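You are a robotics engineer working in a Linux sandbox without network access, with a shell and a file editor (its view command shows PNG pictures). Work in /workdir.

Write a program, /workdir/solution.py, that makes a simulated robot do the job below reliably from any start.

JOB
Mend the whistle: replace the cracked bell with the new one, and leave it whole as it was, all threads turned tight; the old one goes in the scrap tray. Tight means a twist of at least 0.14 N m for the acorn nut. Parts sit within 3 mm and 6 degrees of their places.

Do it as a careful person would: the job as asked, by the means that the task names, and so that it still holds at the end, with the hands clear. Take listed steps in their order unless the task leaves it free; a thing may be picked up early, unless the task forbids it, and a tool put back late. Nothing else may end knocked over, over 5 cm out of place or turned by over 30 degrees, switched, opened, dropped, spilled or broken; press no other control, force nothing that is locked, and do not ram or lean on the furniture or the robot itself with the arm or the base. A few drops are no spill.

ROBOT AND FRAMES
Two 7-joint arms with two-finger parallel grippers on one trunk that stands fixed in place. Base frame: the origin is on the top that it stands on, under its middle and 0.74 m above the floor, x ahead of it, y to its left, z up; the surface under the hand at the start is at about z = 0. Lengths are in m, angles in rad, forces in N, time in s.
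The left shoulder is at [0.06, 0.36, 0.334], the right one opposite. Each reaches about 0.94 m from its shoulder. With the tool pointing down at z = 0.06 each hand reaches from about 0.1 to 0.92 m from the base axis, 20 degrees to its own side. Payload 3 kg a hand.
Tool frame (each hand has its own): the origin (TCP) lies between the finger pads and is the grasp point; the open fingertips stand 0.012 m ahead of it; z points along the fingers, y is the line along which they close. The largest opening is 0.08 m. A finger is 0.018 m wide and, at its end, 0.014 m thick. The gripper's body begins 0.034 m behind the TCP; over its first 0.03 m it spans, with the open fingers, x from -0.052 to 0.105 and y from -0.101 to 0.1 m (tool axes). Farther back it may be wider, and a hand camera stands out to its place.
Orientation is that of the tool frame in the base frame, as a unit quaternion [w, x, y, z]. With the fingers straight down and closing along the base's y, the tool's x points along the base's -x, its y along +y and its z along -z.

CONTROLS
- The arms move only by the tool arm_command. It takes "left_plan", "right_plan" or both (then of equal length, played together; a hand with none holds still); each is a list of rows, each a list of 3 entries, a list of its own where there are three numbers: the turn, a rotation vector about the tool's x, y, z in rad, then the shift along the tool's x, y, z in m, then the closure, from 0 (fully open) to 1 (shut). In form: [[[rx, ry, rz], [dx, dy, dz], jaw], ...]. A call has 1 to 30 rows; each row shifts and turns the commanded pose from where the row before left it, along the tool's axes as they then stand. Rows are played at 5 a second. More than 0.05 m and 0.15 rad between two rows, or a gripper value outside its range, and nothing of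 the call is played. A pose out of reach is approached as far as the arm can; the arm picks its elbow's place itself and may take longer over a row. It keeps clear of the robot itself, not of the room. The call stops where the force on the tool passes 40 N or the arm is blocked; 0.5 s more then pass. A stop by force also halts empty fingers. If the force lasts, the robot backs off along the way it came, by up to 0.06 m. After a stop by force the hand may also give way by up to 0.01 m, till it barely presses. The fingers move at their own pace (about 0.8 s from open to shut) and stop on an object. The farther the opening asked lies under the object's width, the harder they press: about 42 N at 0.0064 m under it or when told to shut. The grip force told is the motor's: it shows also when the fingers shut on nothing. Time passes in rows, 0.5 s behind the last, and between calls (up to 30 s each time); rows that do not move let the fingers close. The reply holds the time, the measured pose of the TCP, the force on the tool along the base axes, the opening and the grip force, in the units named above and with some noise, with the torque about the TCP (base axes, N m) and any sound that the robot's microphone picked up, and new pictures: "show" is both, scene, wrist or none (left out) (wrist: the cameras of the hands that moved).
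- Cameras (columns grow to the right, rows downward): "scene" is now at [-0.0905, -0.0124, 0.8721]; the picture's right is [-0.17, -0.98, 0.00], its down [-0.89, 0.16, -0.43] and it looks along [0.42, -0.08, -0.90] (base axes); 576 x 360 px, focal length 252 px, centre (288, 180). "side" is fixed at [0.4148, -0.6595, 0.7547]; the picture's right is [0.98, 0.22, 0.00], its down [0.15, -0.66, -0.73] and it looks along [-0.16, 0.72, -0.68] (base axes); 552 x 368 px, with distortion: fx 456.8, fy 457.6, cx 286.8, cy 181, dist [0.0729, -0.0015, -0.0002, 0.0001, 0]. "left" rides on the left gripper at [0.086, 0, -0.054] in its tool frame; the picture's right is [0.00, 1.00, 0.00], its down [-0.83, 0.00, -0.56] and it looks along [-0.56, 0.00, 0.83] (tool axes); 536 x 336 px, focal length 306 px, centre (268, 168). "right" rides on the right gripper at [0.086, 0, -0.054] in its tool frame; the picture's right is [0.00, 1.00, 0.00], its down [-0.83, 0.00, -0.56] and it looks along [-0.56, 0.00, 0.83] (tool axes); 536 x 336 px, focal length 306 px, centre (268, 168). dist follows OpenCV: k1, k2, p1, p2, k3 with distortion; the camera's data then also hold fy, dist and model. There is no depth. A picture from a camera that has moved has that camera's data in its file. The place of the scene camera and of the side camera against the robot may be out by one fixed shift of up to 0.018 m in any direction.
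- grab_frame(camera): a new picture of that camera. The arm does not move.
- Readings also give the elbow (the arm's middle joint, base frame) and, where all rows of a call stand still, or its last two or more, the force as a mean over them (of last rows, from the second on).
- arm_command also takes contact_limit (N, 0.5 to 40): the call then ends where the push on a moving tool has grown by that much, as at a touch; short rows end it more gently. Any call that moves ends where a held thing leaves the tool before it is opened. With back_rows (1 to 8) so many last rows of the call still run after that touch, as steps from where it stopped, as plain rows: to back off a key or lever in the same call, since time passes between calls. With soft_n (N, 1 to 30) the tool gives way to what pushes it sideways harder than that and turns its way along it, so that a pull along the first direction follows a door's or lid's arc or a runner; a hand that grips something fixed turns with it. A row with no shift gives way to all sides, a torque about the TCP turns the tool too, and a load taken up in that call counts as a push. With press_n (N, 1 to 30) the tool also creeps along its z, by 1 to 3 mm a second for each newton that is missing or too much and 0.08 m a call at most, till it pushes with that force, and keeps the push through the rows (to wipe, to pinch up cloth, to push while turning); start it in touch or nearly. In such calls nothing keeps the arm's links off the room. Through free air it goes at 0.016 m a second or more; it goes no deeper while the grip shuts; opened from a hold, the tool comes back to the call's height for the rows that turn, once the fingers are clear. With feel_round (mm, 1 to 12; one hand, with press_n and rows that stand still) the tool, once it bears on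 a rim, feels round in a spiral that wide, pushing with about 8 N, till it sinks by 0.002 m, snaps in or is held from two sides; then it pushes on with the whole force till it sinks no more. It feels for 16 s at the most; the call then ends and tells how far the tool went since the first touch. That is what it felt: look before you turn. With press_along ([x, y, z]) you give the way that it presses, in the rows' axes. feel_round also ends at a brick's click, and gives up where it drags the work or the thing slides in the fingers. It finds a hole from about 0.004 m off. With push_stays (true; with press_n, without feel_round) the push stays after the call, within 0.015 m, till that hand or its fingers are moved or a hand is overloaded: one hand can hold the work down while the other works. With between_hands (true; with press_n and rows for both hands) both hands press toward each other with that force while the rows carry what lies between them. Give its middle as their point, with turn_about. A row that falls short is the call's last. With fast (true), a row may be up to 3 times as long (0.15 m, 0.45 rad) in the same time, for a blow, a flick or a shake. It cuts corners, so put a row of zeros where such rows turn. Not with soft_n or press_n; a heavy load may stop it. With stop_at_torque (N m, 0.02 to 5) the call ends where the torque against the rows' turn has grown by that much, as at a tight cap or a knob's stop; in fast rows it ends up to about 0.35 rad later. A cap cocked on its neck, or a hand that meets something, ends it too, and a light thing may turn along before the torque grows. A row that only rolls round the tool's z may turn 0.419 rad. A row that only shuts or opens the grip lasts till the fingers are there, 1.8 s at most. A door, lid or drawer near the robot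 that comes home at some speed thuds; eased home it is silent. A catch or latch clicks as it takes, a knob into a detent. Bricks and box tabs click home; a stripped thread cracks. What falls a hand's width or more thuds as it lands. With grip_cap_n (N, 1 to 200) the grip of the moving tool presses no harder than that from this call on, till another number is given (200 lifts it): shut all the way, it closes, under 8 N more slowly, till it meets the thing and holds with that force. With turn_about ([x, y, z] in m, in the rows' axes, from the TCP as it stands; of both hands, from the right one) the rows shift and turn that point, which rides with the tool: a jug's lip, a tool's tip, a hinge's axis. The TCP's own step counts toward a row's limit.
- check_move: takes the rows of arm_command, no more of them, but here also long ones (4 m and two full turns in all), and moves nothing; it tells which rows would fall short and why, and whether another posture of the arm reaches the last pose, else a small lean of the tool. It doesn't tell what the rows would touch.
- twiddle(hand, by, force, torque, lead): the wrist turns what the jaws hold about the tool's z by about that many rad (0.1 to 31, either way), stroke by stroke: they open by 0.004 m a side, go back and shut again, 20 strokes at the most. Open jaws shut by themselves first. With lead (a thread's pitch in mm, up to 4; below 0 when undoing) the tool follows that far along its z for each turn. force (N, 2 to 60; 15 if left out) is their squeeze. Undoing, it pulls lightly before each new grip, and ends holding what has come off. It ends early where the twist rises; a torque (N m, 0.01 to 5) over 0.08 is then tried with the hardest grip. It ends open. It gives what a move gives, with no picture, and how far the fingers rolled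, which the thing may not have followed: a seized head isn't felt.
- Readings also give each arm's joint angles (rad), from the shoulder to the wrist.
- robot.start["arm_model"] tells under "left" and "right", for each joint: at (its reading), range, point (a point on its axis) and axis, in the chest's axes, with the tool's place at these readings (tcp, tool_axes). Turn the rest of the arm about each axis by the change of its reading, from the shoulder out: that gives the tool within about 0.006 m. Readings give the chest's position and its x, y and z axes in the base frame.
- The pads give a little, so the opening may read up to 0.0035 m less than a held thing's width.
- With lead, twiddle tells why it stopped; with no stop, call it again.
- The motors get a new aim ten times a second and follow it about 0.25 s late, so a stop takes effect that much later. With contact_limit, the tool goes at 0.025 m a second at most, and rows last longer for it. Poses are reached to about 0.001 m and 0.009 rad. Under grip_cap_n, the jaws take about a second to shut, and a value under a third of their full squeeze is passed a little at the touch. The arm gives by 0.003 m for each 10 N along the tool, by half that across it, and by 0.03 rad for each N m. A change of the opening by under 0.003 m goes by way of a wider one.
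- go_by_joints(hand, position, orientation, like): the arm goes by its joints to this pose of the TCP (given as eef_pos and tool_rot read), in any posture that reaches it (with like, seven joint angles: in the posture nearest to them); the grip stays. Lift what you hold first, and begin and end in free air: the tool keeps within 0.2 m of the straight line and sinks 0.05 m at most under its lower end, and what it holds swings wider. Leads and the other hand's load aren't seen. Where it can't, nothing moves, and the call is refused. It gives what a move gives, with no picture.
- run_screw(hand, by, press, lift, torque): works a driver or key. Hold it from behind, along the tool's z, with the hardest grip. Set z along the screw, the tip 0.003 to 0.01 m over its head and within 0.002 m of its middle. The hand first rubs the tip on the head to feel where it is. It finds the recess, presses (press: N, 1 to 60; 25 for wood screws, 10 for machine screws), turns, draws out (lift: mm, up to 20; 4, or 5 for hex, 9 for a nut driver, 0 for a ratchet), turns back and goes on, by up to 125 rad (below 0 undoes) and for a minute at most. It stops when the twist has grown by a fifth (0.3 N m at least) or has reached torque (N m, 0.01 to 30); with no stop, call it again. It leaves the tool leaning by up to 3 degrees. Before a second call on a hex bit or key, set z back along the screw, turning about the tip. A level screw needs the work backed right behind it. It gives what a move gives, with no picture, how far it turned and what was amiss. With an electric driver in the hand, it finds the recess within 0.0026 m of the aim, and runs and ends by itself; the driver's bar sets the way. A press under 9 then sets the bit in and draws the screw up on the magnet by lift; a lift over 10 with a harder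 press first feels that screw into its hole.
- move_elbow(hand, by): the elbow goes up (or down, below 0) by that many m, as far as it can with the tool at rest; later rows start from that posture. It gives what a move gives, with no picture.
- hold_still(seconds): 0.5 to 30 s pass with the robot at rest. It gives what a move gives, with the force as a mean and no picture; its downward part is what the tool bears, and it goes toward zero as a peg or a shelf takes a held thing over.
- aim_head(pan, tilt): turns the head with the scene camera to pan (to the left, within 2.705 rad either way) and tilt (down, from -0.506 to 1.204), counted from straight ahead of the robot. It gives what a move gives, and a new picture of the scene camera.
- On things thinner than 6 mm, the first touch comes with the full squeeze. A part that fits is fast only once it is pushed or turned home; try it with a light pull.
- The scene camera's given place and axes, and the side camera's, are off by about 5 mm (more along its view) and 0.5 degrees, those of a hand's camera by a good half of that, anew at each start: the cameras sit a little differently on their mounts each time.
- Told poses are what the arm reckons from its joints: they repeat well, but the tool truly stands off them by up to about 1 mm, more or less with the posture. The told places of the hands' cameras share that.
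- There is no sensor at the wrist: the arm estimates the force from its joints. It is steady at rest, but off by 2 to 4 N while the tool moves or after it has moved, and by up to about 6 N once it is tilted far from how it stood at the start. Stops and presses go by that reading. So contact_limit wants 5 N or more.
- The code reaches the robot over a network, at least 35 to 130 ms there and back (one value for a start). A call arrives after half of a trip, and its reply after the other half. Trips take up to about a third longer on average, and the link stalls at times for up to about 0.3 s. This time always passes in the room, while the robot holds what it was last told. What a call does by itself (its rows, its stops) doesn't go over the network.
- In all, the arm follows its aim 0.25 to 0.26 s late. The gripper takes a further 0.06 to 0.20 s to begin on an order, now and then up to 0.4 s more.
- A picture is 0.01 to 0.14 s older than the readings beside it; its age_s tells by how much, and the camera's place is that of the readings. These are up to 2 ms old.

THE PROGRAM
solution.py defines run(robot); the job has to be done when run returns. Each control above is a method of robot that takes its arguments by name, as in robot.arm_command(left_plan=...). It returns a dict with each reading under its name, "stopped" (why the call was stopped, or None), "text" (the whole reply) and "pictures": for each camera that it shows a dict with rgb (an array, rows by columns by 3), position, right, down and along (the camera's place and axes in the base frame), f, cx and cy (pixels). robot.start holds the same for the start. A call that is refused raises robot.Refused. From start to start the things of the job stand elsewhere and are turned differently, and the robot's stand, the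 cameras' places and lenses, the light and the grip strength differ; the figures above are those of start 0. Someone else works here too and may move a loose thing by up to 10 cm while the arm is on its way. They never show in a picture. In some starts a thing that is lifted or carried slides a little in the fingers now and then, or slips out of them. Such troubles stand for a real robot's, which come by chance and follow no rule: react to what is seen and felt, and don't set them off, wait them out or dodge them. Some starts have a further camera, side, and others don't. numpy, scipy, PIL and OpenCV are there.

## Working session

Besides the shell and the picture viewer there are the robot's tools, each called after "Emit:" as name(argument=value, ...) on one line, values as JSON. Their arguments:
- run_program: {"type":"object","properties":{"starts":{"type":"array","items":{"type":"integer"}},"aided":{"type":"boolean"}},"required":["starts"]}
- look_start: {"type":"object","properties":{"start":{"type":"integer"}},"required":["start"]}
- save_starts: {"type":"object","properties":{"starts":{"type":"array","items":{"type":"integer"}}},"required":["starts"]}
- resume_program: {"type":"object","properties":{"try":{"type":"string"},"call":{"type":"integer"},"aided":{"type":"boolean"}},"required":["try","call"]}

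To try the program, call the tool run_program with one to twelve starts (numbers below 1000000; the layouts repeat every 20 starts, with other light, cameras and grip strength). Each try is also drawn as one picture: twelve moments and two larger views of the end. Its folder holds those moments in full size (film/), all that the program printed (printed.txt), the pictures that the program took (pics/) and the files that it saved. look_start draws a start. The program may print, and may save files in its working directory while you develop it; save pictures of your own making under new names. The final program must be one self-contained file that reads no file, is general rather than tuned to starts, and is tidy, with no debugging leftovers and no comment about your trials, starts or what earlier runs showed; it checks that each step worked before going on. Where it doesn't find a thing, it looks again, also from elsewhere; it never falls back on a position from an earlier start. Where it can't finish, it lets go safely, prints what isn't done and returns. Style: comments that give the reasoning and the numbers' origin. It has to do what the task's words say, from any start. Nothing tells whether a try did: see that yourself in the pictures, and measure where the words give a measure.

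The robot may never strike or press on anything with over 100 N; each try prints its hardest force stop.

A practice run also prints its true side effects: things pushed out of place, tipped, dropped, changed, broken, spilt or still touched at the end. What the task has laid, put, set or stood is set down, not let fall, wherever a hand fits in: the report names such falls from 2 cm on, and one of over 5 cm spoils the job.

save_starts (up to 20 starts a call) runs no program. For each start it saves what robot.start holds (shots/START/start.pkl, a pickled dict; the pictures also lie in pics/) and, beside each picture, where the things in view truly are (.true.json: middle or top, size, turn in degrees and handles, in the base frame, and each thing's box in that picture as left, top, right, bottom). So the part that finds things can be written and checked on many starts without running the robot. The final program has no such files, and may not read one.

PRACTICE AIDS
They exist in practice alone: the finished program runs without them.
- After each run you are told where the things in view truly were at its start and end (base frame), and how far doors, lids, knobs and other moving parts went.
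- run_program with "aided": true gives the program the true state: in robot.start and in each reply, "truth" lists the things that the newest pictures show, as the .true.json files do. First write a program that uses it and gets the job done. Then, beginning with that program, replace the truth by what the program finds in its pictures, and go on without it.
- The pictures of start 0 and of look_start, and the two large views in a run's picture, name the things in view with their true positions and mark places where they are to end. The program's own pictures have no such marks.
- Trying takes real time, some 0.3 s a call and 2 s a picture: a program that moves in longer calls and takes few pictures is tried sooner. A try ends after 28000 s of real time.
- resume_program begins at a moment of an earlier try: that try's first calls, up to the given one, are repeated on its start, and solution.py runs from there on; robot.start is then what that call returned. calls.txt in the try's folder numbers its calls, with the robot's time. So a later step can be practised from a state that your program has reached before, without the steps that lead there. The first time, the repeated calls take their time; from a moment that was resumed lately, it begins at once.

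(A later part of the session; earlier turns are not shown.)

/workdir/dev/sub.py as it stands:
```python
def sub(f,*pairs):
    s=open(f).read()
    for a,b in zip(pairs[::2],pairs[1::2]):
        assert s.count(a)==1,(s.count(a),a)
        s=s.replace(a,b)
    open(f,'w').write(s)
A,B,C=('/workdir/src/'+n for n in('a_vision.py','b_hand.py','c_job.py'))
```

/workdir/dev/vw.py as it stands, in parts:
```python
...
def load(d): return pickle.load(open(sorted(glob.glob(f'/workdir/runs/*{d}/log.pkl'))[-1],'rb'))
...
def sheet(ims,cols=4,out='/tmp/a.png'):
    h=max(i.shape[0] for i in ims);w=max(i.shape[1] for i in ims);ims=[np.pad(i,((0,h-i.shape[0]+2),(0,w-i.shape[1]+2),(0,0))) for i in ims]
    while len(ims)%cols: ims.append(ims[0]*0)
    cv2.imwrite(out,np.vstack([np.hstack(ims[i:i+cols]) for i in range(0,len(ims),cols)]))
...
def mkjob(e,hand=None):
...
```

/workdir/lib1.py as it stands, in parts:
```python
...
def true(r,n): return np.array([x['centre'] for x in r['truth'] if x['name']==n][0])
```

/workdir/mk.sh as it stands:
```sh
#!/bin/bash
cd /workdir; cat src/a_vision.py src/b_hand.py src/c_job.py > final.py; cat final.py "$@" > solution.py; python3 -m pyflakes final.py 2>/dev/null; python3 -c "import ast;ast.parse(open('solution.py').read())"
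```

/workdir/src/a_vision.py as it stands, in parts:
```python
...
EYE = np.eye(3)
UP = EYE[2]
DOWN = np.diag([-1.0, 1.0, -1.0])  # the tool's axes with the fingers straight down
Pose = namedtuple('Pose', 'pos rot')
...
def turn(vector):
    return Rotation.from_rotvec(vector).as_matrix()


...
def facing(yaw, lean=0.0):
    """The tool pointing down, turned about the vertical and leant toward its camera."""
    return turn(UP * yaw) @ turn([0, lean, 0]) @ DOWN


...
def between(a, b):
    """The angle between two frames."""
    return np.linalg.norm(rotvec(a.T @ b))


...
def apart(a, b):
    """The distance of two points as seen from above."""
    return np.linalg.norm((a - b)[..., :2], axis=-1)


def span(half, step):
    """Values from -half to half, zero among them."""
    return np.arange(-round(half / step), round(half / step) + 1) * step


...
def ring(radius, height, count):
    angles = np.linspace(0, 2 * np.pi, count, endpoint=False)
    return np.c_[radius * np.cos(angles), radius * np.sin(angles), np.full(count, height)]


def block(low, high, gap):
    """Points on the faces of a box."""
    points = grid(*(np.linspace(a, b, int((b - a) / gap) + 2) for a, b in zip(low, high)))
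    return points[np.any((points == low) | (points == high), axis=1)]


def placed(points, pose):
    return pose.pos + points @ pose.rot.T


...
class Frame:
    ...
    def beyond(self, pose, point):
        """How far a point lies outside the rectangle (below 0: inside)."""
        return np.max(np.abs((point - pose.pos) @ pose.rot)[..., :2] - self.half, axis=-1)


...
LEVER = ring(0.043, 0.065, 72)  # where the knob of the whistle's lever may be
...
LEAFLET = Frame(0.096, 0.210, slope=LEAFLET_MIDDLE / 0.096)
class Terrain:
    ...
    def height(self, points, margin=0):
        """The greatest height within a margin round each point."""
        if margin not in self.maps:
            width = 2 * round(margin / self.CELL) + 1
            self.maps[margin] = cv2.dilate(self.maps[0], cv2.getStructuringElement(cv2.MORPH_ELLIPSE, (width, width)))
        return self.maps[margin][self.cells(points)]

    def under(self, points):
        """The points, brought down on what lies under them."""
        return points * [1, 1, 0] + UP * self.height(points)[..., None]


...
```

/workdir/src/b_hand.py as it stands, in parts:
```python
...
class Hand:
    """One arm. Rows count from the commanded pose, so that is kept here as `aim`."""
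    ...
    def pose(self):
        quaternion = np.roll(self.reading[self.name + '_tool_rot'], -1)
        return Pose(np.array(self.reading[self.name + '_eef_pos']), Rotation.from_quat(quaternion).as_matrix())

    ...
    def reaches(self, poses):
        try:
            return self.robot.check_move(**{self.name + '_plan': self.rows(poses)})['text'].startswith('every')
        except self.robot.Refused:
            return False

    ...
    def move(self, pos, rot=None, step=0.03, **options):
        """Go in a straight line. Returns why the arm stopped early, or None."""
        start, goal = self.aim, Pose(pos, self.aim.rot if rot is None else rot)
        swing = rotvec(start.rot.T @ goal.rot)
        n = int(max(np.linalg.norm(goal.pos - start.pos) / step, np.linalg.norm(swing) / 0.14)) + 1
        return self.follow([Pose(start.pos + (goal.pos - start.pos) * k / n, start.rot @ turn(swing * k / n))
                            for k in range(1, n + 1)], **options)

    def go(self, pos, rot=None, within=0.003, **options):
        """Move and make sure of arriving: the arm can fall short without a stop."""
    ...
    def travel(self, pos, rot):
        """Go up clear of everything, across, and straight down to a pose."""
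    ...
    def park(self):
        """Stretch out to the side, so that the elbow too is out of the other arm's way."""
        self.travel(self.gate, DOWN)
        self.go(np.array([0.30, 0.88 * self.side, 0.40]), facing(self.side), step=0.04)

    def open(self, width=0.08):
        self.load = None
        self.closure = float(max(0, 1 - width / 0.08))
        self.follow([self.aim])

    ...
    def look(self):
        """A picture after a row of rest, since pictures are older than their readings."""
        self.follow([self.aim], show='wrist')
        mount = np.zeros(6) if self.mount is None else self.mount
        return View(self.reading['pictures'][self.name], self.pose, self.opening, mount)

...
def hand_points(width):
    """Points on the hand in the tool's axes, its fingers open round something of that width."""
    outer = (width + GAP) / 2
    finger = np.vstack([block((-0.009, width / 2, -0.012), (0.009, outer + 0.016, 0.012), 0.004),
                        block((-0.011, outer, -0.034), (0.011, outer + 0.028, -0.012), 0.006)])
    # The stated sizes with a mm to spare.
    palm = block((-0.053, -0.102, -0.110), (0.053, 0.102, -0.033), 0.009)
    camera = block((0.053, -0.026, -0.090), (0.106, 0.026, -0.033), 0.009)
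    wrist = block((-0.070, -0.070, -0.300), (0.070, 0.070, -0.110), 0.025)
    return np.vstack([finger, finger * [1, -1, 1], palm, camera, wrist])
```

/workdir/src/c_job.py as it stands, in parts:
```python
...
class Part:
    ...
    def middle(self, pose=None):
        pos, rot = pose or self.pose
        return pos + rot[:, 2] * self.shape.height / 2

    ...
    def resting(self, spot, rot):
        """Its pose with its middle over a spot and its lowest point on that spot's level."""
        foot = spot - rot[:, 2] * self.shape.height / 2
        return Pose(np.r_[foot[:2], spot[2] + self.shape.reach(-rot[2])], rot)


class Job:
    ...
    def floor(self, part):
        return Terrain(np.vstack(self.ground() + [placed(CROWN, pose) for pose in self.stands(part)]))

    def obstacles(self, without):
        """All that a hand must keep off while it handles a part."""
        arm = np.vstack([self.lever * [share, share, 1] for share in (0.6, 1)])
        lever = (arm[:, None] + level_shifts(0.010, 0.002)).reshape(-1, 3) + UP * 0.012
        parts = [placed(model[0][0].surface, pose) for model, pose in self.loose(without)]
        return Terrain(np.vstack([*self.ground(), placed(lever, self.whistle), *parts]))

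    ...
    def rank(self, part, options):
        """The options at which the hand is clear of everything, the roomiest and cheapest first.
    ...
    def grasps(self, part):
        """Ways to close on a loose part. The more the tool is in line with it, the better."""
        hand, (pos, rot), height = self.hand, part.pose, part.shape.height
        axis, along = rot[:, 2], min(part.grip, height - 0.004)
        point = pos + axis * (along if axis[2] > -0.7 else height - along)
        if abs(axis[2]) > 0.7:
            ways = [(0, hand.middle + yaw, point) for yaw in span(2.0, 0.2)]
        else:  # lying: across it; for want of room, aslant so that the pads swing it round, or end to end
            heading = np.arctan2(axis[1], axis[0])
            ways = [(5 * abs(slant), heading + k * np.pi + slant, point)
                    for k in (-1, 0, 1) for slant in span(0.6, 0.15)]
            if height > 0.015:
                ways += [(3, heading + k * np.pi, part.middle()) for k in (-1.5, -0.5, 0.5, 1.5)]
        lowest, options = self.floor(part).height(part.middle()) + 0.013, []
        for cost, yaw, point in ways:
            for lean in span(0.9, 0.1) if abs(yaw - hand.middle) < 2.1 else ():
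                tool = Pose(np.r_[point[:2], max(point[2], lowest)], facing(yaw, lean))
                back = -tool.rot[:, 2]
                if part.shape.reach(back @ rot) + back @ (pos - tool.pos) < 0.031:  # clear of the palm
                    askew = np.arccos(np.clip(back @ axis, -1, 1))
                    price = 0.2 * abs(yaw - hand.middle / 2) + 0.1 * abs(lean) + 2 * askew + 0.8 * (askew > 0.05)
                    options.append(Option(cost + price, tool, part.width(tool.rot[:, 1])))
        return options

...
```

```bash
cd /workdir && cat > dev/mc.py <<'E'
import sys;sys.path[:0]=['/workdir/dev']
from vw import *
import json
def layout(n):
    T={}
    for f in glob.glob(f'/workdir/shots/{n}/pics/*.true.json'):
        for t in json.load(open(f))['things']:
            if 'centre' in t: T[t['name']]=t
    W=np.array(T['whistle body']['centre'])*[1,1,0]+[0,.001,.009]
    lf=T['leaflet'];b=np.array(T['new bell']['centre']);b[2]=.009
    st=dict(whistle=(W,EYE),board=(W-[.01,0,0],EYE),tray=(W+[-.01,-.15,.028],EYE),leaflet=(np.array(lf['centre']),turn(UP*np.radians(lf['yaw']+90))),lever=LEVER[53:56],stack=['cracked bell','lock collar'],parts={'new bell':(b,EYE),'cracked bell':(W+UP*.08,EYE),'lock collar':(W+UP*.1344,EYE)})
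    return mkjob(dict(state=st,hand='right'))
if __name__=='__main__':
  r=np.random.default_rng(0);res=[];which=sys.argv[1]
  for n in range(20):
    try: j=layout(n)
    except KeyError as e: continue
    part=getattr(j,which)
    if which=='old': j.stack=[];j.collar.pose=None
    for _ in range(int(sys.argv[2])):
        R=r.uniform(.03,.13);a=r.uniform(0,6.3);lean=float(sys.argv[3])
        spot=j.floor(part).under(j.whistle.pos+R*np.array([np.cos(a),np.sin(a),0]));part.pose=None
        P=part.resting(spot,turn(UP*r.uniform(0,6.3))@turn([0,lean,0]));pts=placed(part.shape.surface,P)
        if np.any(j.obstacles(part).height(pts)>pts[:,2]+.001): continue
        part.pose=P;out=[]
        for bare in(0,1):
            st=j.stack;j.stack=[] if bare else st;keep=[p.pose for p in st]
            if bare:
                for p in st: p.pose=None
            c=[]
            for h in j.hands:
                j.hand=h;o=j.rank(part,j.grasps(part));c.append(o[0].cost if o else 99)
            j.stack=st
            for p,k in zip(st,keep): p.pose=k
            out.append(min(c))
            if min(c)<99: out+=out*(1-bare);break
        res.append((R,*out[:2]))
        if out[1]==99: print(n,'%.0f %.0f'%(R*1e3,np.degrees(a)),'z %.0f'%(spot[2]*1e3),'heading %.0f'%np.degrees(np.arctan2(P.rot[1,2],P.rot[0,2])),'bell %.0f'%(apart(j.new.pose.pos,spot)*1e3),'leaf %.0f'%(LEAFLET.beyond(j.leaflet,spot)*1e3))
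  res=np.array(res)
  for lo,hi in((.03,.05),(.05,.07),(.07,.09),(.09,.13)):
    m=(res[:,0]>=lo)&(res[:,0]<hi);print(lo,hi,m.sum(),(res[m,1:]<99).mean(0) if m.any() else '')
E
time python3 dev/mc.py nut 16 1.8 | tail -40
```

```text
9 78 294 z 9 heading -142 bell 183 leaf 95
9 129 282 z 13 heading 175 bell 224 leaf 99
9 72 317 z 9 heading 31 bell 184 leaf 73
9 41 147 z 23 heading 0 bell 71 leaf 161
9 127 182 z 0 heading -88 bell 75 leaf 253
11 83 294 z 9 heading -0 bell 264 leaf 105
11 32 59 z 23 heading -41 bell 166 leaf 127
12 86 4 z 9 heading -103 bell 126 leaf 68
12 102 233 z 9 heading -139 bell 256 leaf 216
12 37 89 z 23 heading -153 bell 124 leaf 153
12 69 358 z 9 heading -27 bell 135 leaf 85
12 45 213 z 23 heading -109 bell 197 leaf 192
12 88 69 z 9 heading -8 bell 70 leaf 121
13 77 297 z 9 heading -114 bell 255 leaf 79
13 70 73 z 9 heading -21 bell 125 leaf 101
13 39 2 z 23 heading 117 bell 186 leaf 79
14 83 304 z 9 heading 176 bell 243 leaf 75
14 78 93 z 9 heading 56 bell 88 leaf 133
14 81 294 z 9 heading 78 bell 243 leaf 87
14 38 199 z 23 heading 69 bell 172 leaf 159
14 70 106 z 9 heading 100 bell 94 leaf 147
16 89 123 z 9 heading 109 bell 44 leaf 206
16 85 221 z 9 heading -140 bell 175 leaf 226
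16 73 304 z 9 heading 29 bell 193 leaf 122
16 95 90 z 9 heading -23 bell 42 leaf 157
16 74 279 z 9 heading -179 bell 196 leaf 151
16 106 222 z 9 heading 117 bell 193 leaf 242
17 45 72 z 23 heading 156 bell 111 leaf 144
17 81 70 z 9 heading -78 bell 78 leaf 132
19 91 240 z 9 heading -122 bell 185 leaf 163
19 38 117 z 23 heading -25 bell 97 leaf 130
19 77 323 z 9 heading 166 bell 210 leaf 54
19 106 175 z 9 heading -104 bell 95 leaf 219
19 62 321 z 9 heading 96 bell 195 leaf 68
19 42 154 z 23 heading -135 bell 97 leaf 151
19 73 49 z 9 heading -120 bell 142 leaf 65
0.03 0.05 18 [0.   0.28]
0.05 0.07 12 [0.33 0.33]
0.07 0.09 41 [0.32 0.44]
0.09 0.13 64 [0.77 0.84]
real	1m9.223s
user	2m11.102s
sys	0m5.746s
```

```bash
cd /workdir && cat > dev/touch.py <<'E'

def run(robot):
    np.set_printoptions(precision=1,suppress=True)
    h=Hand(robot,'left');Hand(robot,'right').park();h.open(0.036)
    P=np.array([0.56,0.42,0])
    def probe(name,rot,z0):
        try:
            if not h.reaches([Pose(P+UP*.16,rot),Pose(P+UP*.02,rot)]): print(name,'unreachable');return
            h.go(P+UP*.16,rot);h.go(P+UP*z0);zs=[]
            for _ in range(3):
                s=h.move(P-UP*.002,step=0.002,contact_limit=6);zs.append(h.pose.pos[2]*1e3)
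                if len(zs)>1 and abs(zs[-1]-zs[-2])<1.5: break
            print(name,np.array(zs),'down in tool axes',(-UP@h.pose.rot).round(3).tolist());h.aim=h.pose;h.go(P+UP*.16)
        except Trouble as t: print(name,t);h.aim=h.pose;h.move(P+UP*.16)
    h.travel(P+UP*.25,DOWN)
    probe('straight',DOWN,.03)
    for a in(20,30,45,60): probe('cam %d'%a,facing(0,-np.radians(a)),.11*np.sin(np.radians(a))+.01)
    h.go(P+UP*.2,facing(-1.57))
    for a in(20,30,45,60): probe('roll %d'%a,facing(-1.57)@turn([np.radians(a),0,0]) if (facing(-1.57)@turn([.3,0,0]))[0,2]>0 else facing(-1.57)@turn([-np.radians(a),0,0]),.11*np.sin(np.radians(a))+.01)
    h.go(P+UP*.2,facing(-1.57));h.go(P+UP*.2,facing(-2.36))
    for a in(30,45,60): probe('diag %d'%a,turn([0,-np.radians(a),0])@facing(-2.36),.12*np.sin(np.radians(a))+.01)
    h.go(P+UP*.2,facing(-2.36));h.go(P+UP*.2,facing(-3.14))
    for a in(40,50,60,70,80):
        probe('back %d'%a,facing(-3.14,np.radians(a)),.07)
        if a==60: robot.grab_frame(camera='side')
E
./mk.sh dev/touch.py
```

```text
(no output)
```

Emit:
run_program(starts=[0], aided=true)

```text
start 0: the program ran to its end; ended at 89 s after 64 calls; force stops 0; side effects: none; picture: runs/032_start0/film.png
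truly, at the start (base frame, m): new bell middle [0.321, 0.167, 0.036], turned 61.0 degrees; lock collar middle [0.36, 0.02, 0.147], turned -90.0 degrees; acorn nut middle [0.36, 0.02, 0.167], turned -90.0 degrees; cracked bell middle [0.36, 0.02, 0.116], turned -90.0 degrees; scrap tray top [0.35, -0.13, 0.013], turned 90.0 degrees; leaflet middle [0.584, -0.082, 0.133], turned -88.0 degrees; whistle body middle [0.36, 0.019, 0.085], turned -90.0 degrees; whistle board middle [0.35, 0.02, 0.005], turned -90.0 degrees
truly, at the end (base frame, m): new bell middle [0.321, 0.167, 0.036], turned 61.0 degrees; lock collar middle [0.36, 0.02, 0.147], turned -90.0 degrees; acorn nut middle [0.36, 0.02, 0.167], turned -90.0 degrees; cracked bell middle [0.36, 0.02, 0.116], turned -90.0 degrees; scrap tray top [0.35, -0.13, 0.013], turned 90.0 degrees
straight [12.5 12.5] down in tool axes [0.0, -0.002, 1.0]
cam 20 [15. 15.] down in tool axes [0.343, -0.001, 0.939]
cam 30 [15.3 15.3] down in tool axes [0.499, 0.002, 0.867]
cam 45 unreachable
cam 60 unreachable
roll 20 [23. 23.] down in tool axes [0.001, -0.34, 0.94]
roll 30 [27.6 27.6] down in tool axes [-0.003, -0.503, 0.864]
roll 45 unreachable
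roll 60 unreachable
diag 30 [25.5 25.5] down in tool axes [-0.354, -0.351, 0.867]
diag 45 unreachable
diag 60 unreachable
back 40 the left hand stopped 51 mm short of its aim
back 50 unreachable
back 60 unreachable
back 70 unreachable
back 80 unreachable
```

```bash
cd /workdir && cat > dev/touch.py <<'E'

def run(robot):
    np.set_printoptions(precision=1,suppress=True)
    h=Hand(robot,'right');Hand(robot,'left').park();h.open(0.005)
    P=np.array([0.52,0.44,0])
    h.travel(P+UP*.3,DOWN)
    def probe(name,side,a,z0):
        # side: tool direction that goes down
        for body in np.radians([-120,-140,-100,-160,180,-80,160,-60]):
            yaw=(body-(np.pi-side)-h.middle+np.pi)%(2*np.pi)-np.pi+h.middle
            if abs(yaw-h.middle)>2.6: continue
            rot=turn(np.array([-np.sin(body),np.cos(body),0])*np.radians(a))@facing(yaw)
            if h.reaches([Pose(P+UP*.25,facing(h.middle)),Pose(P+UP*.25,facing(yaw)),Pose(P+UP*.2,rot),Pose(P+UP*.02,rot)]): break
        else: print(name,a,'unreachable');return
        try:
            if between(h.aim.rot,rot)>1.5: h.go(P+UP*.25,facing(h.middle));h.go(P+UP*.25,facing(yaw))
            h.go(P+UP*.2,rot);h.go(P+UP*z0);zs=[]
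            for _ in range(3):
                s=h.move(P-UP*.002,step=0.002,contact_limit=6);zs.append(h.pose.pos[2]*1e3)
                if len(zs)>1 and abs(zs[-1]-zs[-2])<1.5: break
            print(name,a,np.degrees(body),np.array(zs),(-UP@h.pose.rot).round(3).tolist());h.aim=h.pose;h.go(P+UP*.2)
        except Trouble as t: print(name,a,t);h.aim=h.pose;h.move(P+UP*.2)
    for a in(36,42,50,60,70): probe('cam',0,a,.11*np.sin(np.radians(a))+.01)
    for a in(45,60): probe('camdiag',np.pi/4,a,.12*np.sin(np.radians(a))+.01)
    for a in(25,35,50,65): probe('roll',np.pi/2,a,.11*np.sin(np.radians(a))+.01)
    for a in(40,60): probe('diag',3*np.pi/4,a,.12*np.sin(np.radians(a))+.01)
    for a in(45,52,60,67,75): probe('back',np.pi,a,.08)
    for a in(40,60): probe('diag',-3*np.pi/4,a,.12*np.sin(np.radians(a))+.01)
    for a in(25,35,50): probe('roll',-np.pi/2,a,.11*np.sin(np.radians(a))+.01)
E
./mk.sh dev/touch.py
```

```text
(no output)
```

Emit:
run_program(starts=[0], aided=true)

```text
start 0: the program crashed; ended at 14 s after 7 calls; force stops 0; side effects: none; picture: runs/033_start0/film.png
truly, at the start (base frame, m): new bell middle [0.321, 0.167, 0.036], turned 61.0 degrees; lock collar middle [0.36, 0.02, 0.147], turned -90.0 degrees; acorn nut middle [0.36, 0.02, 0.167], turned -90.0 degrees; cracked bell middle [0.36, 0.02, 0.116], turned -90.0 degrees; scrap tray top [0.35, -0.13, 0.013], turned 90.0 degrees; leaflet middle [0.584, -0.082, 0.133], turned -88.0 degrees; whistle body middle [0.36, 0.019, 0.085], turned -90.0 degrees; whistle board middle [0.35, 0.02, 0.005], turned -90.0 degrees
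truly, at the end (base frame, m): new bell middle [0.321, 0.167, 0.036], turned 61.0 degrees; lock collar middle [0.36, 0.02, 0.147], turned -90.0 degrees; acorn nut middle [0.36, 0.02, 0.167], turned -90.0 degrees; cracked bell middle [0.36, 0.02, 0.116], turned -90.0 degrees; scrap tray top [0.35, -0.13, 0.013], turned 90.0 degrees; whistle body middle [0.36, 0.019, 0.085], turned -90.0 degrees; leaflet middle [0.584, -0.082, 0.133], turned -88.0 degrees; whistle board middle [0.35, 0.02, 0.005], turned -90.0 degrees
Traceback (most recent call last):
  File "solution.py", line 1470, in run
    h.travel(P+UP*.3,DOWN)
    ~~~~~~~~^^^^^^^^^^^^^^
  File "solution.py", line 556, in travel
    self.go(over, rot)
    ~~~~~~~^^^^^^^^^^^
  File "solution.py", line 539, in go
    raise Trouble(f'the {self.name} hand stopped {miss * 1000:.0f} mm short of its aim')
<run_path>.Trouble: the right hand stopped 184 mm short of its aim
```

```bash
cd /workdir && sed -i 's/P=np.array(\[0.52,0.44,0\])/P=np.array([0.37,0.37,0])/; s/\[-120,-140,-100,-160,180,-80,160,-60\]/[-120,-140,-100,-160,-80,-60]/' dev/touch.py && python3 - <<'E'
import json,glob
for n in range(20):
    T={}
    for f in glob.glob(f'/workdir/shots/{n}/pics/*.true.json'):
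        for t in json.load(open(f))['things']:
            if 'centre' in t: T[t['name']]=t['centre'][:2]
    print(n,T.get('whistle body'),T.get('new bell'),T.get('leaflet'))
E
```

```text
0 [0.36, 0.019] [0.321, 0.167] [0.584, -0.082]
1 [0.36, 0.119] [0.323, 0.314] [0.587, 0.097]
2 None [0.376, 0.206] [0.547, 0.078]
3 None [0.184, 0.168] [0.477, 0.027]
4 [0.36, 0.019] [0.369, 0.185] [0.58, 0.047]
5 None [0.349, 0.24] [0.585, 0.053]
6 [0.36, -0.081] [0.369, 0.118] [0.573, -0.206]
7 [0.26, 0.069] [0.312, 0.233] [0.465, -0.009]
8 None [0.273, 0.135] [0.445, 0.035]
9 [0.31, -0.081] [0.217, -0.017] [0.532, -0.015]
10 None [0.211, 0.24] [0.511, 0.142]
11 [0.36, 0.119] [0.281, 0.283] [0.593, 0.022]
12 [0.26, 0.019] [0.341, 0.152] [0.511, -0.028]
13 [0.21, 0.069] [0.268, 0.256] [0.43, 0.178]
14 [0.26, 0.069] [0.224, 0.23] [0.481, 0.079]
15 None [0.303, 0.24] [0.517, -0.037]
16 [0.26, 0.069] [0.224, 0.187] [0.517, 0.062]
17 [0.21, 0.069] [0.233, 0.224] [0.465, 0.143]
18 None [0.316, 0.064] [0.544, 0.067]
19 [0.36, 0.069] [0.273, 0.172] [0.573, -0.005]
```

```bash
cd /workdir && sed -i 's/P=np.array(\[0.37,0.37,0\])/P=np.array([0.53,-0.2,0])/; s/\[-120,-140,-100,-160,-80,-60\]/[-90,-70,-110,-50,-130,-30,-150,0]/' dev/touch.py && ./mk.sh dev/touch.py
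```

```text
(no output)
```

Emit:
run_program(starts=[13], aided=true)

```text
start 13: the program ran to its end; ended at 85 s after 82 calls; force stops 38, the hardest at 49 N; side effects: none; picture: runs/034_start13/film.png
truly, at the start (base frame, m): new bell middle [0.268, 0.256, 0.036], turned 159.0 degrees; lock collar middle [0.21, 0.07, 0.147], turned -90.0 degrees; acorn nut middle [0.21, 0.07, 0.167], turned -90.0 degrees; cracked bell middle [0.21, 0.07, 0.116], turned -90.0 degrees; leaflet middle [0.43, 0.178, 0.133], turned -93.0 degrees; whistle body middle [0.21, 0.069, 0.085], turned -90.0 degrees
truly, at the end (base frame, m): new bell middle [0.268, 0.256, 0.036], turned 159.0 degrees; lock collar middle [0.21, 0.07, 0.147], turned -90.0 degrees; acorn nut middle [0.21, 0.07, 0.167], turned -90.0 degrees; cracked bell middle [0.21, 0.07, 0.116], turned -90.0 degrees; scrap tray middle [0.2, -0.08, 0.023], turned -90.0 degrees; leaflet middle [0.43, 0.178, 0.133], turned -93.0 degrees
cam 36 the right hand stopped 13 mm short of its aim
cam 42 the right hand stopped 49 mm short of its aim
cam 50 the right hand stopped 20 mm short of its aim
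cam 60 the right hand stopped 17 mm short of its aim
cam 70 the right hand stopped 11 mm short of its aim
camdiag 45 the right hand stopped 11 mm short of its aim
camdiag 60 the right hand stopped 9 mm short of its aim
roll 25 the right hand stopped 27 mm short of its aim
roll 35 the right hand stopped 20 mm short of its aim
roll 50 the right hand stopped 19 mm short of its aim
roll 65 the right hand stopped 21 mm short of its aim
diag 40 the right hand stopped 21 mm short of its aim
diag 60 the right hand stopped 20 mm short of its aim
back 45 the right hand stopped 23 mm short of its aim
back 52 the right hand stopped 20 mm short of its aim
back 60 the right hand stopped 20 mm short of its aim
back 67 the right hand stopped 20 mm short of its aim
back 75 the right hand stopped 21 mm short of its aim
diag 40 the right hand stopped 18 mm short of its aim
diag 60 the right hand stopped 18 mm short of its aim
roll 25 -90.0 [18.1 18.1] [-0.003, -0.424, 0.906]
roll 35 -90.0 [24.6 24.2] [0.004, -0.567, 0.824]
roll 50 the right hand stopped 22 mm short of its aim
```

View /workdir/runs/034_start13/film.png

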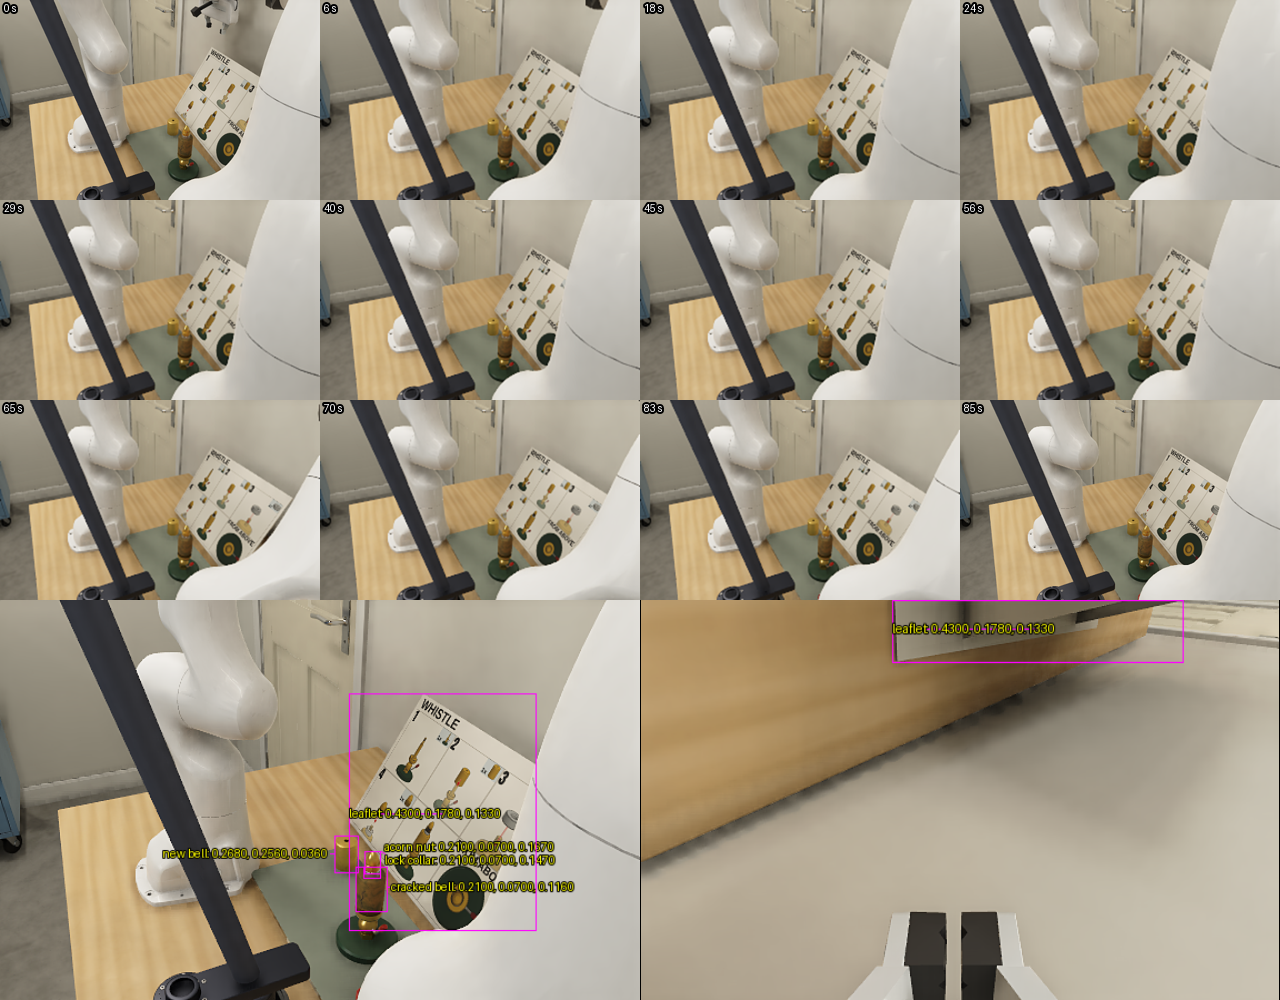

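```bash
cd /workdir && sed -i "s/P=np.array(\[0.53,-0.2,0\])/P=np.array([0.53,0.36,0])/; s/\[-90,-70,-110,-50,-130,-30,-150,0\]/[90,-90,110,-110,70,130,-130,150]/; s/h=Hand(robot,'right');Hand(robot,'left').park()/h=Hand(robot,'left');Hand(robot,'right').park()/" dev/touch.py && ./mk.sh dev/touch.py
```

```text
(no output)
```

Emit:
run_program(starts=[6], aided=true)

```text
start 6: the program ran to its end; ended at 311 s after 158 calls; force stops 0; side effects: none; picture: runs/035_start6/film.png
truly, at the start (base frame, m): new bell middle [0.369, 0.118, 0.036], turned 115.0 degrees; lock collar middle [0.36, -0.08, 0.147], turned -90.0 degrees; acorn nut middle [0.36, -0.08, 0.167], turned -90.0 degrees; cracked bell middle [0.36, -0.08, 0.116], turned -90.0 degrees; scrap tray top [0.35, -0.23, 0.013], turned 90.0 degrees; leaflet middle [0.573, -0.206, 0.133], turned -87.0 degrees; whistle body middle [0.36, -0.081, 0.085], turned -90.0 degrees; whistle board middle [0.35, -0.08, 0.005], turned -90.0 degrees
truly, at the end (base frame, m): new bell middle [0.369, 0.118, 0.036], turned 115.0 degrees; lock collar middle [0.36, -0.08, 0.147], turned -90.0 degrees; acorn nut middle [0.36, -0.08, 0.167], turned -90.0 degrees; cracked bell middle [0.36, -0.08, 0.116], turned -90.0 degrees; scrap tray top [0.35, -0.23, 0.013], turned 90.0 degrees
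cam 36 90.0 [16.4 15.7] [0.578, 0.001, 0.816]
cam 42 90.0 [28.7 28.3] [0.674, 0.001, 0.739]
cam 50 90.0 [42.1 41.8] [0.765, 0.0, 0.645]
cam 60 90.0 [61.  60.1] [0.865, 0.0, 0.502]
cam 70 90.0 [79.6 79.1] [0.939, -0.002, 0.344]
camdiag 45 90.0 [30.1 30.1] [0.506, 0.506, 0.699]
camdiag 60 90.0 [47.9 47.7] [0.612, 0.607, 0.507]
roll 25 90.0 [18.6 18.6] [-0.004, 0.433, 0.901]
roll 35 90.0 [24.6 24.3] [0.004, 0.566, 0.825]
roll 50 90.0 [49.9 49.8] [0.003, 0.767, 0.642]
roll 65 90.0 [73. 73.] [-0.009, 0.906, 0.423]
diag 40 90.0 [21.8 21.5] [-0.452, 0.455, 0.767]
diag 60 90.0 [49.1 48.6] [-0.619, 0.607, 0.498]
back 45 90.0 [15.3 15.3] [-0.712, 0.011, 0.702]
back 52 90.0 [14.9 15. ] [-0.787, -0.001, 0.617]
back 60 90.0 [22.8 22.7] [-0.864, 0.001, 0.503]
back 67 90.0 [30.7 30.6] [-0.92, 0.0, 0.392]
back 75 90.0 [39.1 39.1] [-0.967, -0.002, 0.256]
diag 40 -90.0 [21.3 21.3] [-0.452, -0.448, 0.772]
diag 60 -90.0 [49.  48.4] [-0.611, -0.612, 0.503]
roll 25 90.0 [18.3 18.3] [-0.002, -0.413, 0.911]
roll 35 90.0 [24.8 24.6] [-0.001, -0.569, 0.822]
roll 50 90.0 [50.3 49.7] [0.0, -0.764, 0.645]
```

```bash
cd /workdir && ls runs/035_start6/film runs/032_start0/film; python3 - <<'E'
import cv2,glob,numpy as np,sys
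sys.path[:0]=['dev']
from vw import sheet
fs=sorted(glob.glob('runs/035_start6/film/*'))[2:12:2]+sorted(glob.glob('runs/032_start0/film/*'))[3:9:2]
ims=[cv2.imread(f) for f in fs];print(ims[0].shape);sheet([cv2.resize(i,(480,300)) for i in ims],4)
E
```

```text
runs/032_start0/film:
00_0s.png
01_6s.png
02_17s.png
03_26s.png
04_32s.png
05_44s.png
06_51s.png
07_62s.png
08_68s.png
09_77s.png
10_88s.png
11_89s.png

runs/035_start6/film:
00_0s.png
01_16s.png
02_36s.png
03_54s.png
04_70s.png
05_87s.png
06_114s.png
07_142s.png
08_183s.png
09_223s.png
10_265s.png
11_311s.png
(400, 640, 3)
```

View /tmp/a.png

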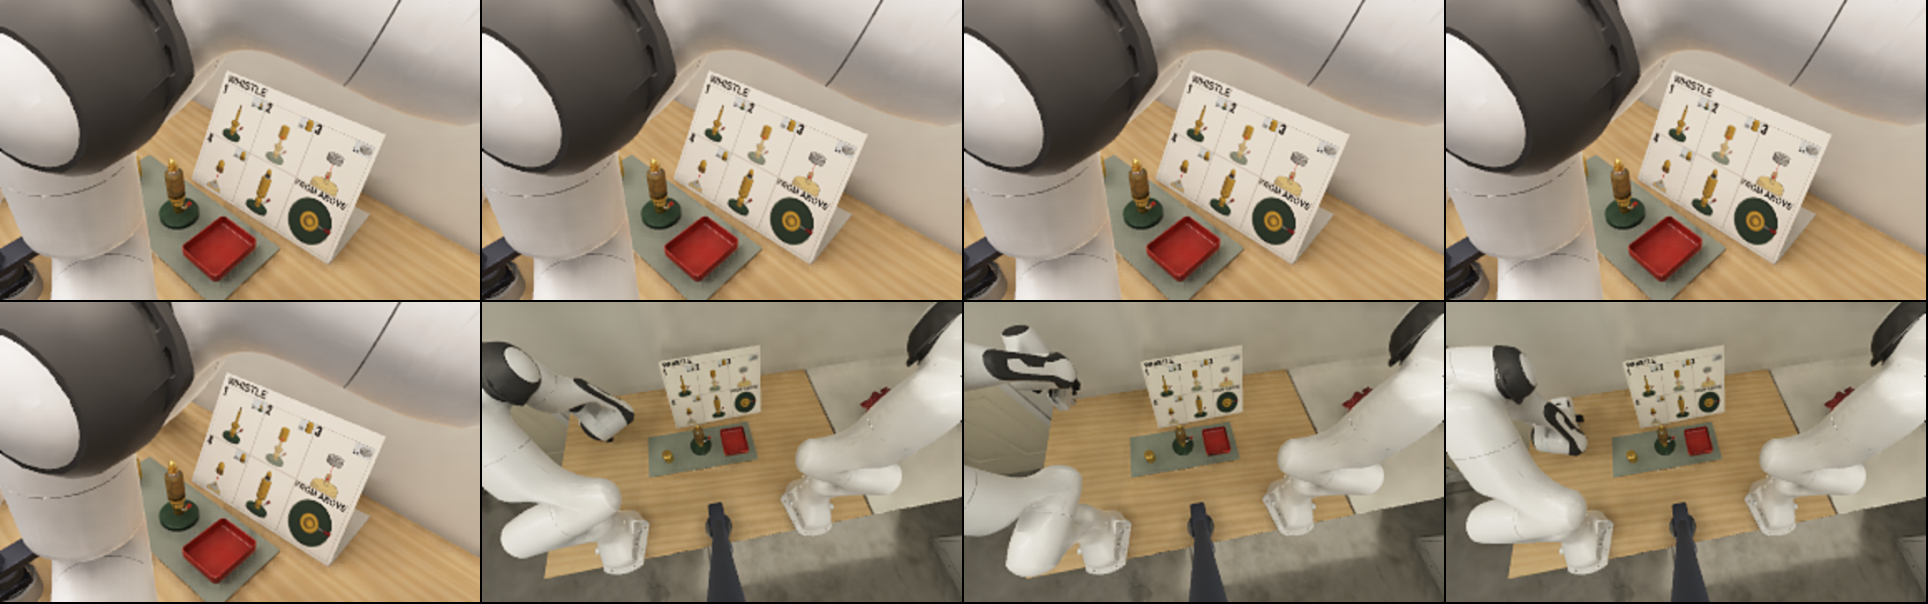

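```bash
cd /workdir && cat > dev/touch2.py <<'E'

def run(robot):
    r=Hand(robot,'right');l=Hand(robot,'left')
    r.go(np.array([0.45,-0.2,0.36]),facing(1.57,-0.9));l.open(0.036)
    P=np.array([0.45,0.12,0.30])
    for rot in(facing(0),facing(-1.57),facing(-1.57,-1.35)):
        l.go(P,rot);r.look()
E
./mk.sh dev/touch2.py
```

```text
(no output)
```

Emit:
run_program(starts=[6], aided=true)

```text
start 6: the program ran to its end; ended at 14 s after 8 calls; force stops 0; side effects: none; picture: runs/036_start6/film.png
truly, at the start (base frame, m): new bell middle [0.369, 0.118, 0.036], turned 115.0 degrees; lock collar middle [0.36, -0.08, 0.147], turned -90.0 degrees; acorn nut middle [0.36, -0.08, 0.167], turned -90.0 degrees; cracked bell middle [0.36, -0.08, 0.116], turned -90.0 degrees; scrap tray top [0.35, -0.23, 0.013], turned 90.0 degrees; leaflet middle [0.573, -0.206, 0.133], turned -87.0 degrees; whistle body middle [0.36, -0.081, 0.085], turned -90.0 degrees; whistle board middle [0.35, -0.08, 0.005], turned -90.0 degrees
truly, at the end (base frame, m): new bell middle [0.369, 0.118, 0.036], turned 115.0 degrees; lock collar middle [0.36, -0.08, 0.147], turned -90.0 degrees; acorn nut middle [0.36, -0.08, 0.167], turned -90.0 degrees; cracked bell middle [0.36, -0.08, 0.116], turned -90.0 degrees; scrap tray top [0.35, -0.23, 0.013], turned 90.0 degrees; leaflet middle [0.573, -0.206, 0.133], turned -87.0 degrees; whistle body middle [0.36, -0.081, 0.085], turned -90.0 degrees; scrap tray middle [0.35, -0.23, 0.023], turned -90.0 degrees; whistle board middle [0.35, -0.08, 0.005], turned -90.0 degrees
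```

```bash
cd /workdir && python3 - <<'E'
import cv2,glob,numpy as np,sys
sys.path[:0]=['dev']
from vw import sheet
fs=sorted(glob.glob('runs/036_start6/pics/*right.png'))[-3:];print(fs)
sheet([cv2.resize(cv2.imread(f)[:270,130:410],None,fx=2,fy=2,interpolation=cv2.INTER_CUBIC) for f in fs],3)
E
```

```text
['runs/036_start6/pics/005_right.png', 'runs/036_start6/pics/007_right.png', 'runs/036_start6/pics/010_right.png']
```

View /tmp/a.png

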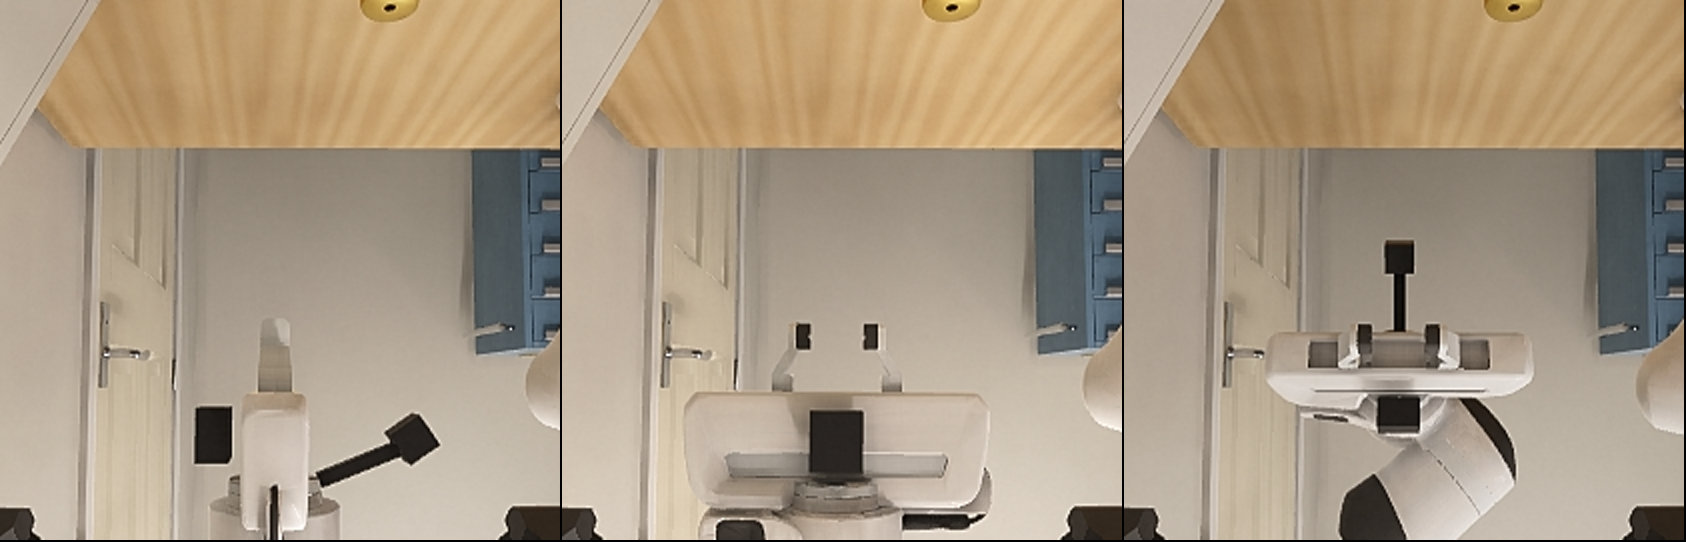

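```bash
cd /workdir && python3 - <<'E'
import sys;sys.path[:0]=['dev']
from sub import *
s=open(B).read()
a=s.index("    # The stated sizes with a mm to spare.")
s=s[:a]+'''    # Within the stated bounds the hand is slim. These sizes, with 2 mm to spare, are from
    # touching the table with it at many leans and from pictures of it.
    palm = block((-0.019, -0.103, -0.150), (0.019, 0.103, -0.033), 0.008)
    back = block((-0.054, -0.019, -0.085), (-0.019, 0.019, -0.044), 0.008)
    camera = block((-0.014, -0.014, -0.026), (0.014, 0.014, 0.0), 0.008) @ turn([0, 0.594, 0]) + [0.086, 0, -0.055]
    rod = block((0.019, -0.008, -0.100), (0.080, 0.008, -0.070), 0.008)
    wrist = [ring(0.047 if z < 0.15 else 0.08, -z, 36) for z in np.arange(0.098, 0.3, 0.013)]
    return np.vstack([finger, finger * [1, -1, 1], palm, back, camera, rod, *wrist])
'''
open(B,'w').write(s)
E
./mk.sh; python3 - <<'E'
import sys;sys.path[:0]=['dev']
from vw import *
P=hand_points(.022);print(len(P))
for d,h in(((.578,0,.816),15.7),((.674,0,.739),28.3),((.865,0,.502),60.1),((.939,0,.344),79.1),((.612,.607,.507),47.7),((0,.767,.642),49.8),((-.619,.607,.498),48.6),((-.864,0,.503),22.7),((-.967,0,.256),39.1)): print(h,(P@d).max()*1e3)
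E
time python3 dev/mc.py nut 16 1.8 | tail -30
```

```text
2836
15.7 17.927697980900845
28.3 30.929146939163513
60.1 62.52000036442365
79.1 81.67568943515487
47.7 57.41799999999999
49.8 57.815
48.6 57.847999999999985
22.7 24.523999999999997
39.1 40.95400000000001
0 116 12 z 0 heading -97 bell 195 leaf 10
1 73 224 z 9 heading -1 bell 245 leaf 181
4 45 351 z 22 heading -39 bell 176 leaf 77
4 71 295 z 9 heading -134 bell 230 leaf 87
7 87 2 z 9 heading -81 bell 163 leaf 22
7 39 209 z 23 heading 71 bell 201 leaf 143
9 78 294 z 9 heading -142 bell 183 leaf 95
9 129 282 z 13 heading 175 bell 224 leaf 99
11 32 59 z 23 heading -41 bell 166 leaf 127
12 102 233 z 9 heading -139 bell 256 leaf 216
12 45 213 z 23 heading -109 bell 197 leaf 192
14 38 199 z 23 heading 69 bell 172 leaf 159
16 73 304 z 9 heading 29 bell 193 leaf 122
17 45 72 z 23 heading 156 bell 111 leaf 144
19 62 321 z 9 heading 96 bell 195 leaf 68
19 42 154 z 23 heading -135 bell 97 leaf 151
0.03 0.05 18 [0.39 0.61]
0.05 0.07 12 [0.92 0.92]
0.07 0.09 41 [0.83 0.88]
0.09 0.13 64 [0.94 0.95]
real	1m3.906s
user	1m58.557s
sys	0m5.687s
```

```bash
cd /workdir && python3 - <<'E'
import sys;sys.path[:0]=['dev']
from sub import *
sub(C,"""        else:  # lying: across it; for want of room, aslant so that the pads swing it round, or end to end
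            heading = np.arctan2(axis[1], axis[0])
            ways = [(5 * abs(slant), heading + k * np.pi + slant, point)
                    for k in (-1, 0, 1) for slant in span(0.6, 0.15)]
            if height > 0.015:
                ways += [(3, heading + k * np.pi, part.middle()) for k in (-1.5, -0.5, 0.5, 1.5)]
""","""        else:  # lying: across it; for want of room end to end, or aslant so that the pads swing it round
            heading, ways = np.arctan2(axis[1], axis[0]), []
            for swing in span(1.5 * np.pi, np.pi / 20):
                slant = np.arcsin(abs(np.sin(swing)))
                if slant < 0.7:
                    ways.append((5 * slant, heading + swing, point))
                elif part is not self.collar:
                    ways.append((3 + 3 * (np.pi / 2 - slant), heading + swing, part.middle()))
""","for lean in span(0.9, 0.1) if abs(yaw - hand.middle) < 2.1 else ():","for lean in span(1.0, 0.1) if abs(yaw - hand.middle) < 2.1 else ():")
E
./mk.sh; time python3 dev/mc.py nut 16 1.8 | tail -30
```

```text
0 116 12 z 0 heading -97 bell 195 leaf 10
4 71 295 z 9 heading -134 bell 230 leaf 87
9 129 282 z 13 heading 175 bell 224 leaf 99
0.03 0.05 18 [0.83 1.  ]
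0.05 0.07 12 [1. 1.]
0.07 0.09 41 [0.95 0.98]
0.09 0.13 64 [0.95 0.97]
real	1m22.117s
user	2m21.044s
sys	0m5.398s
```

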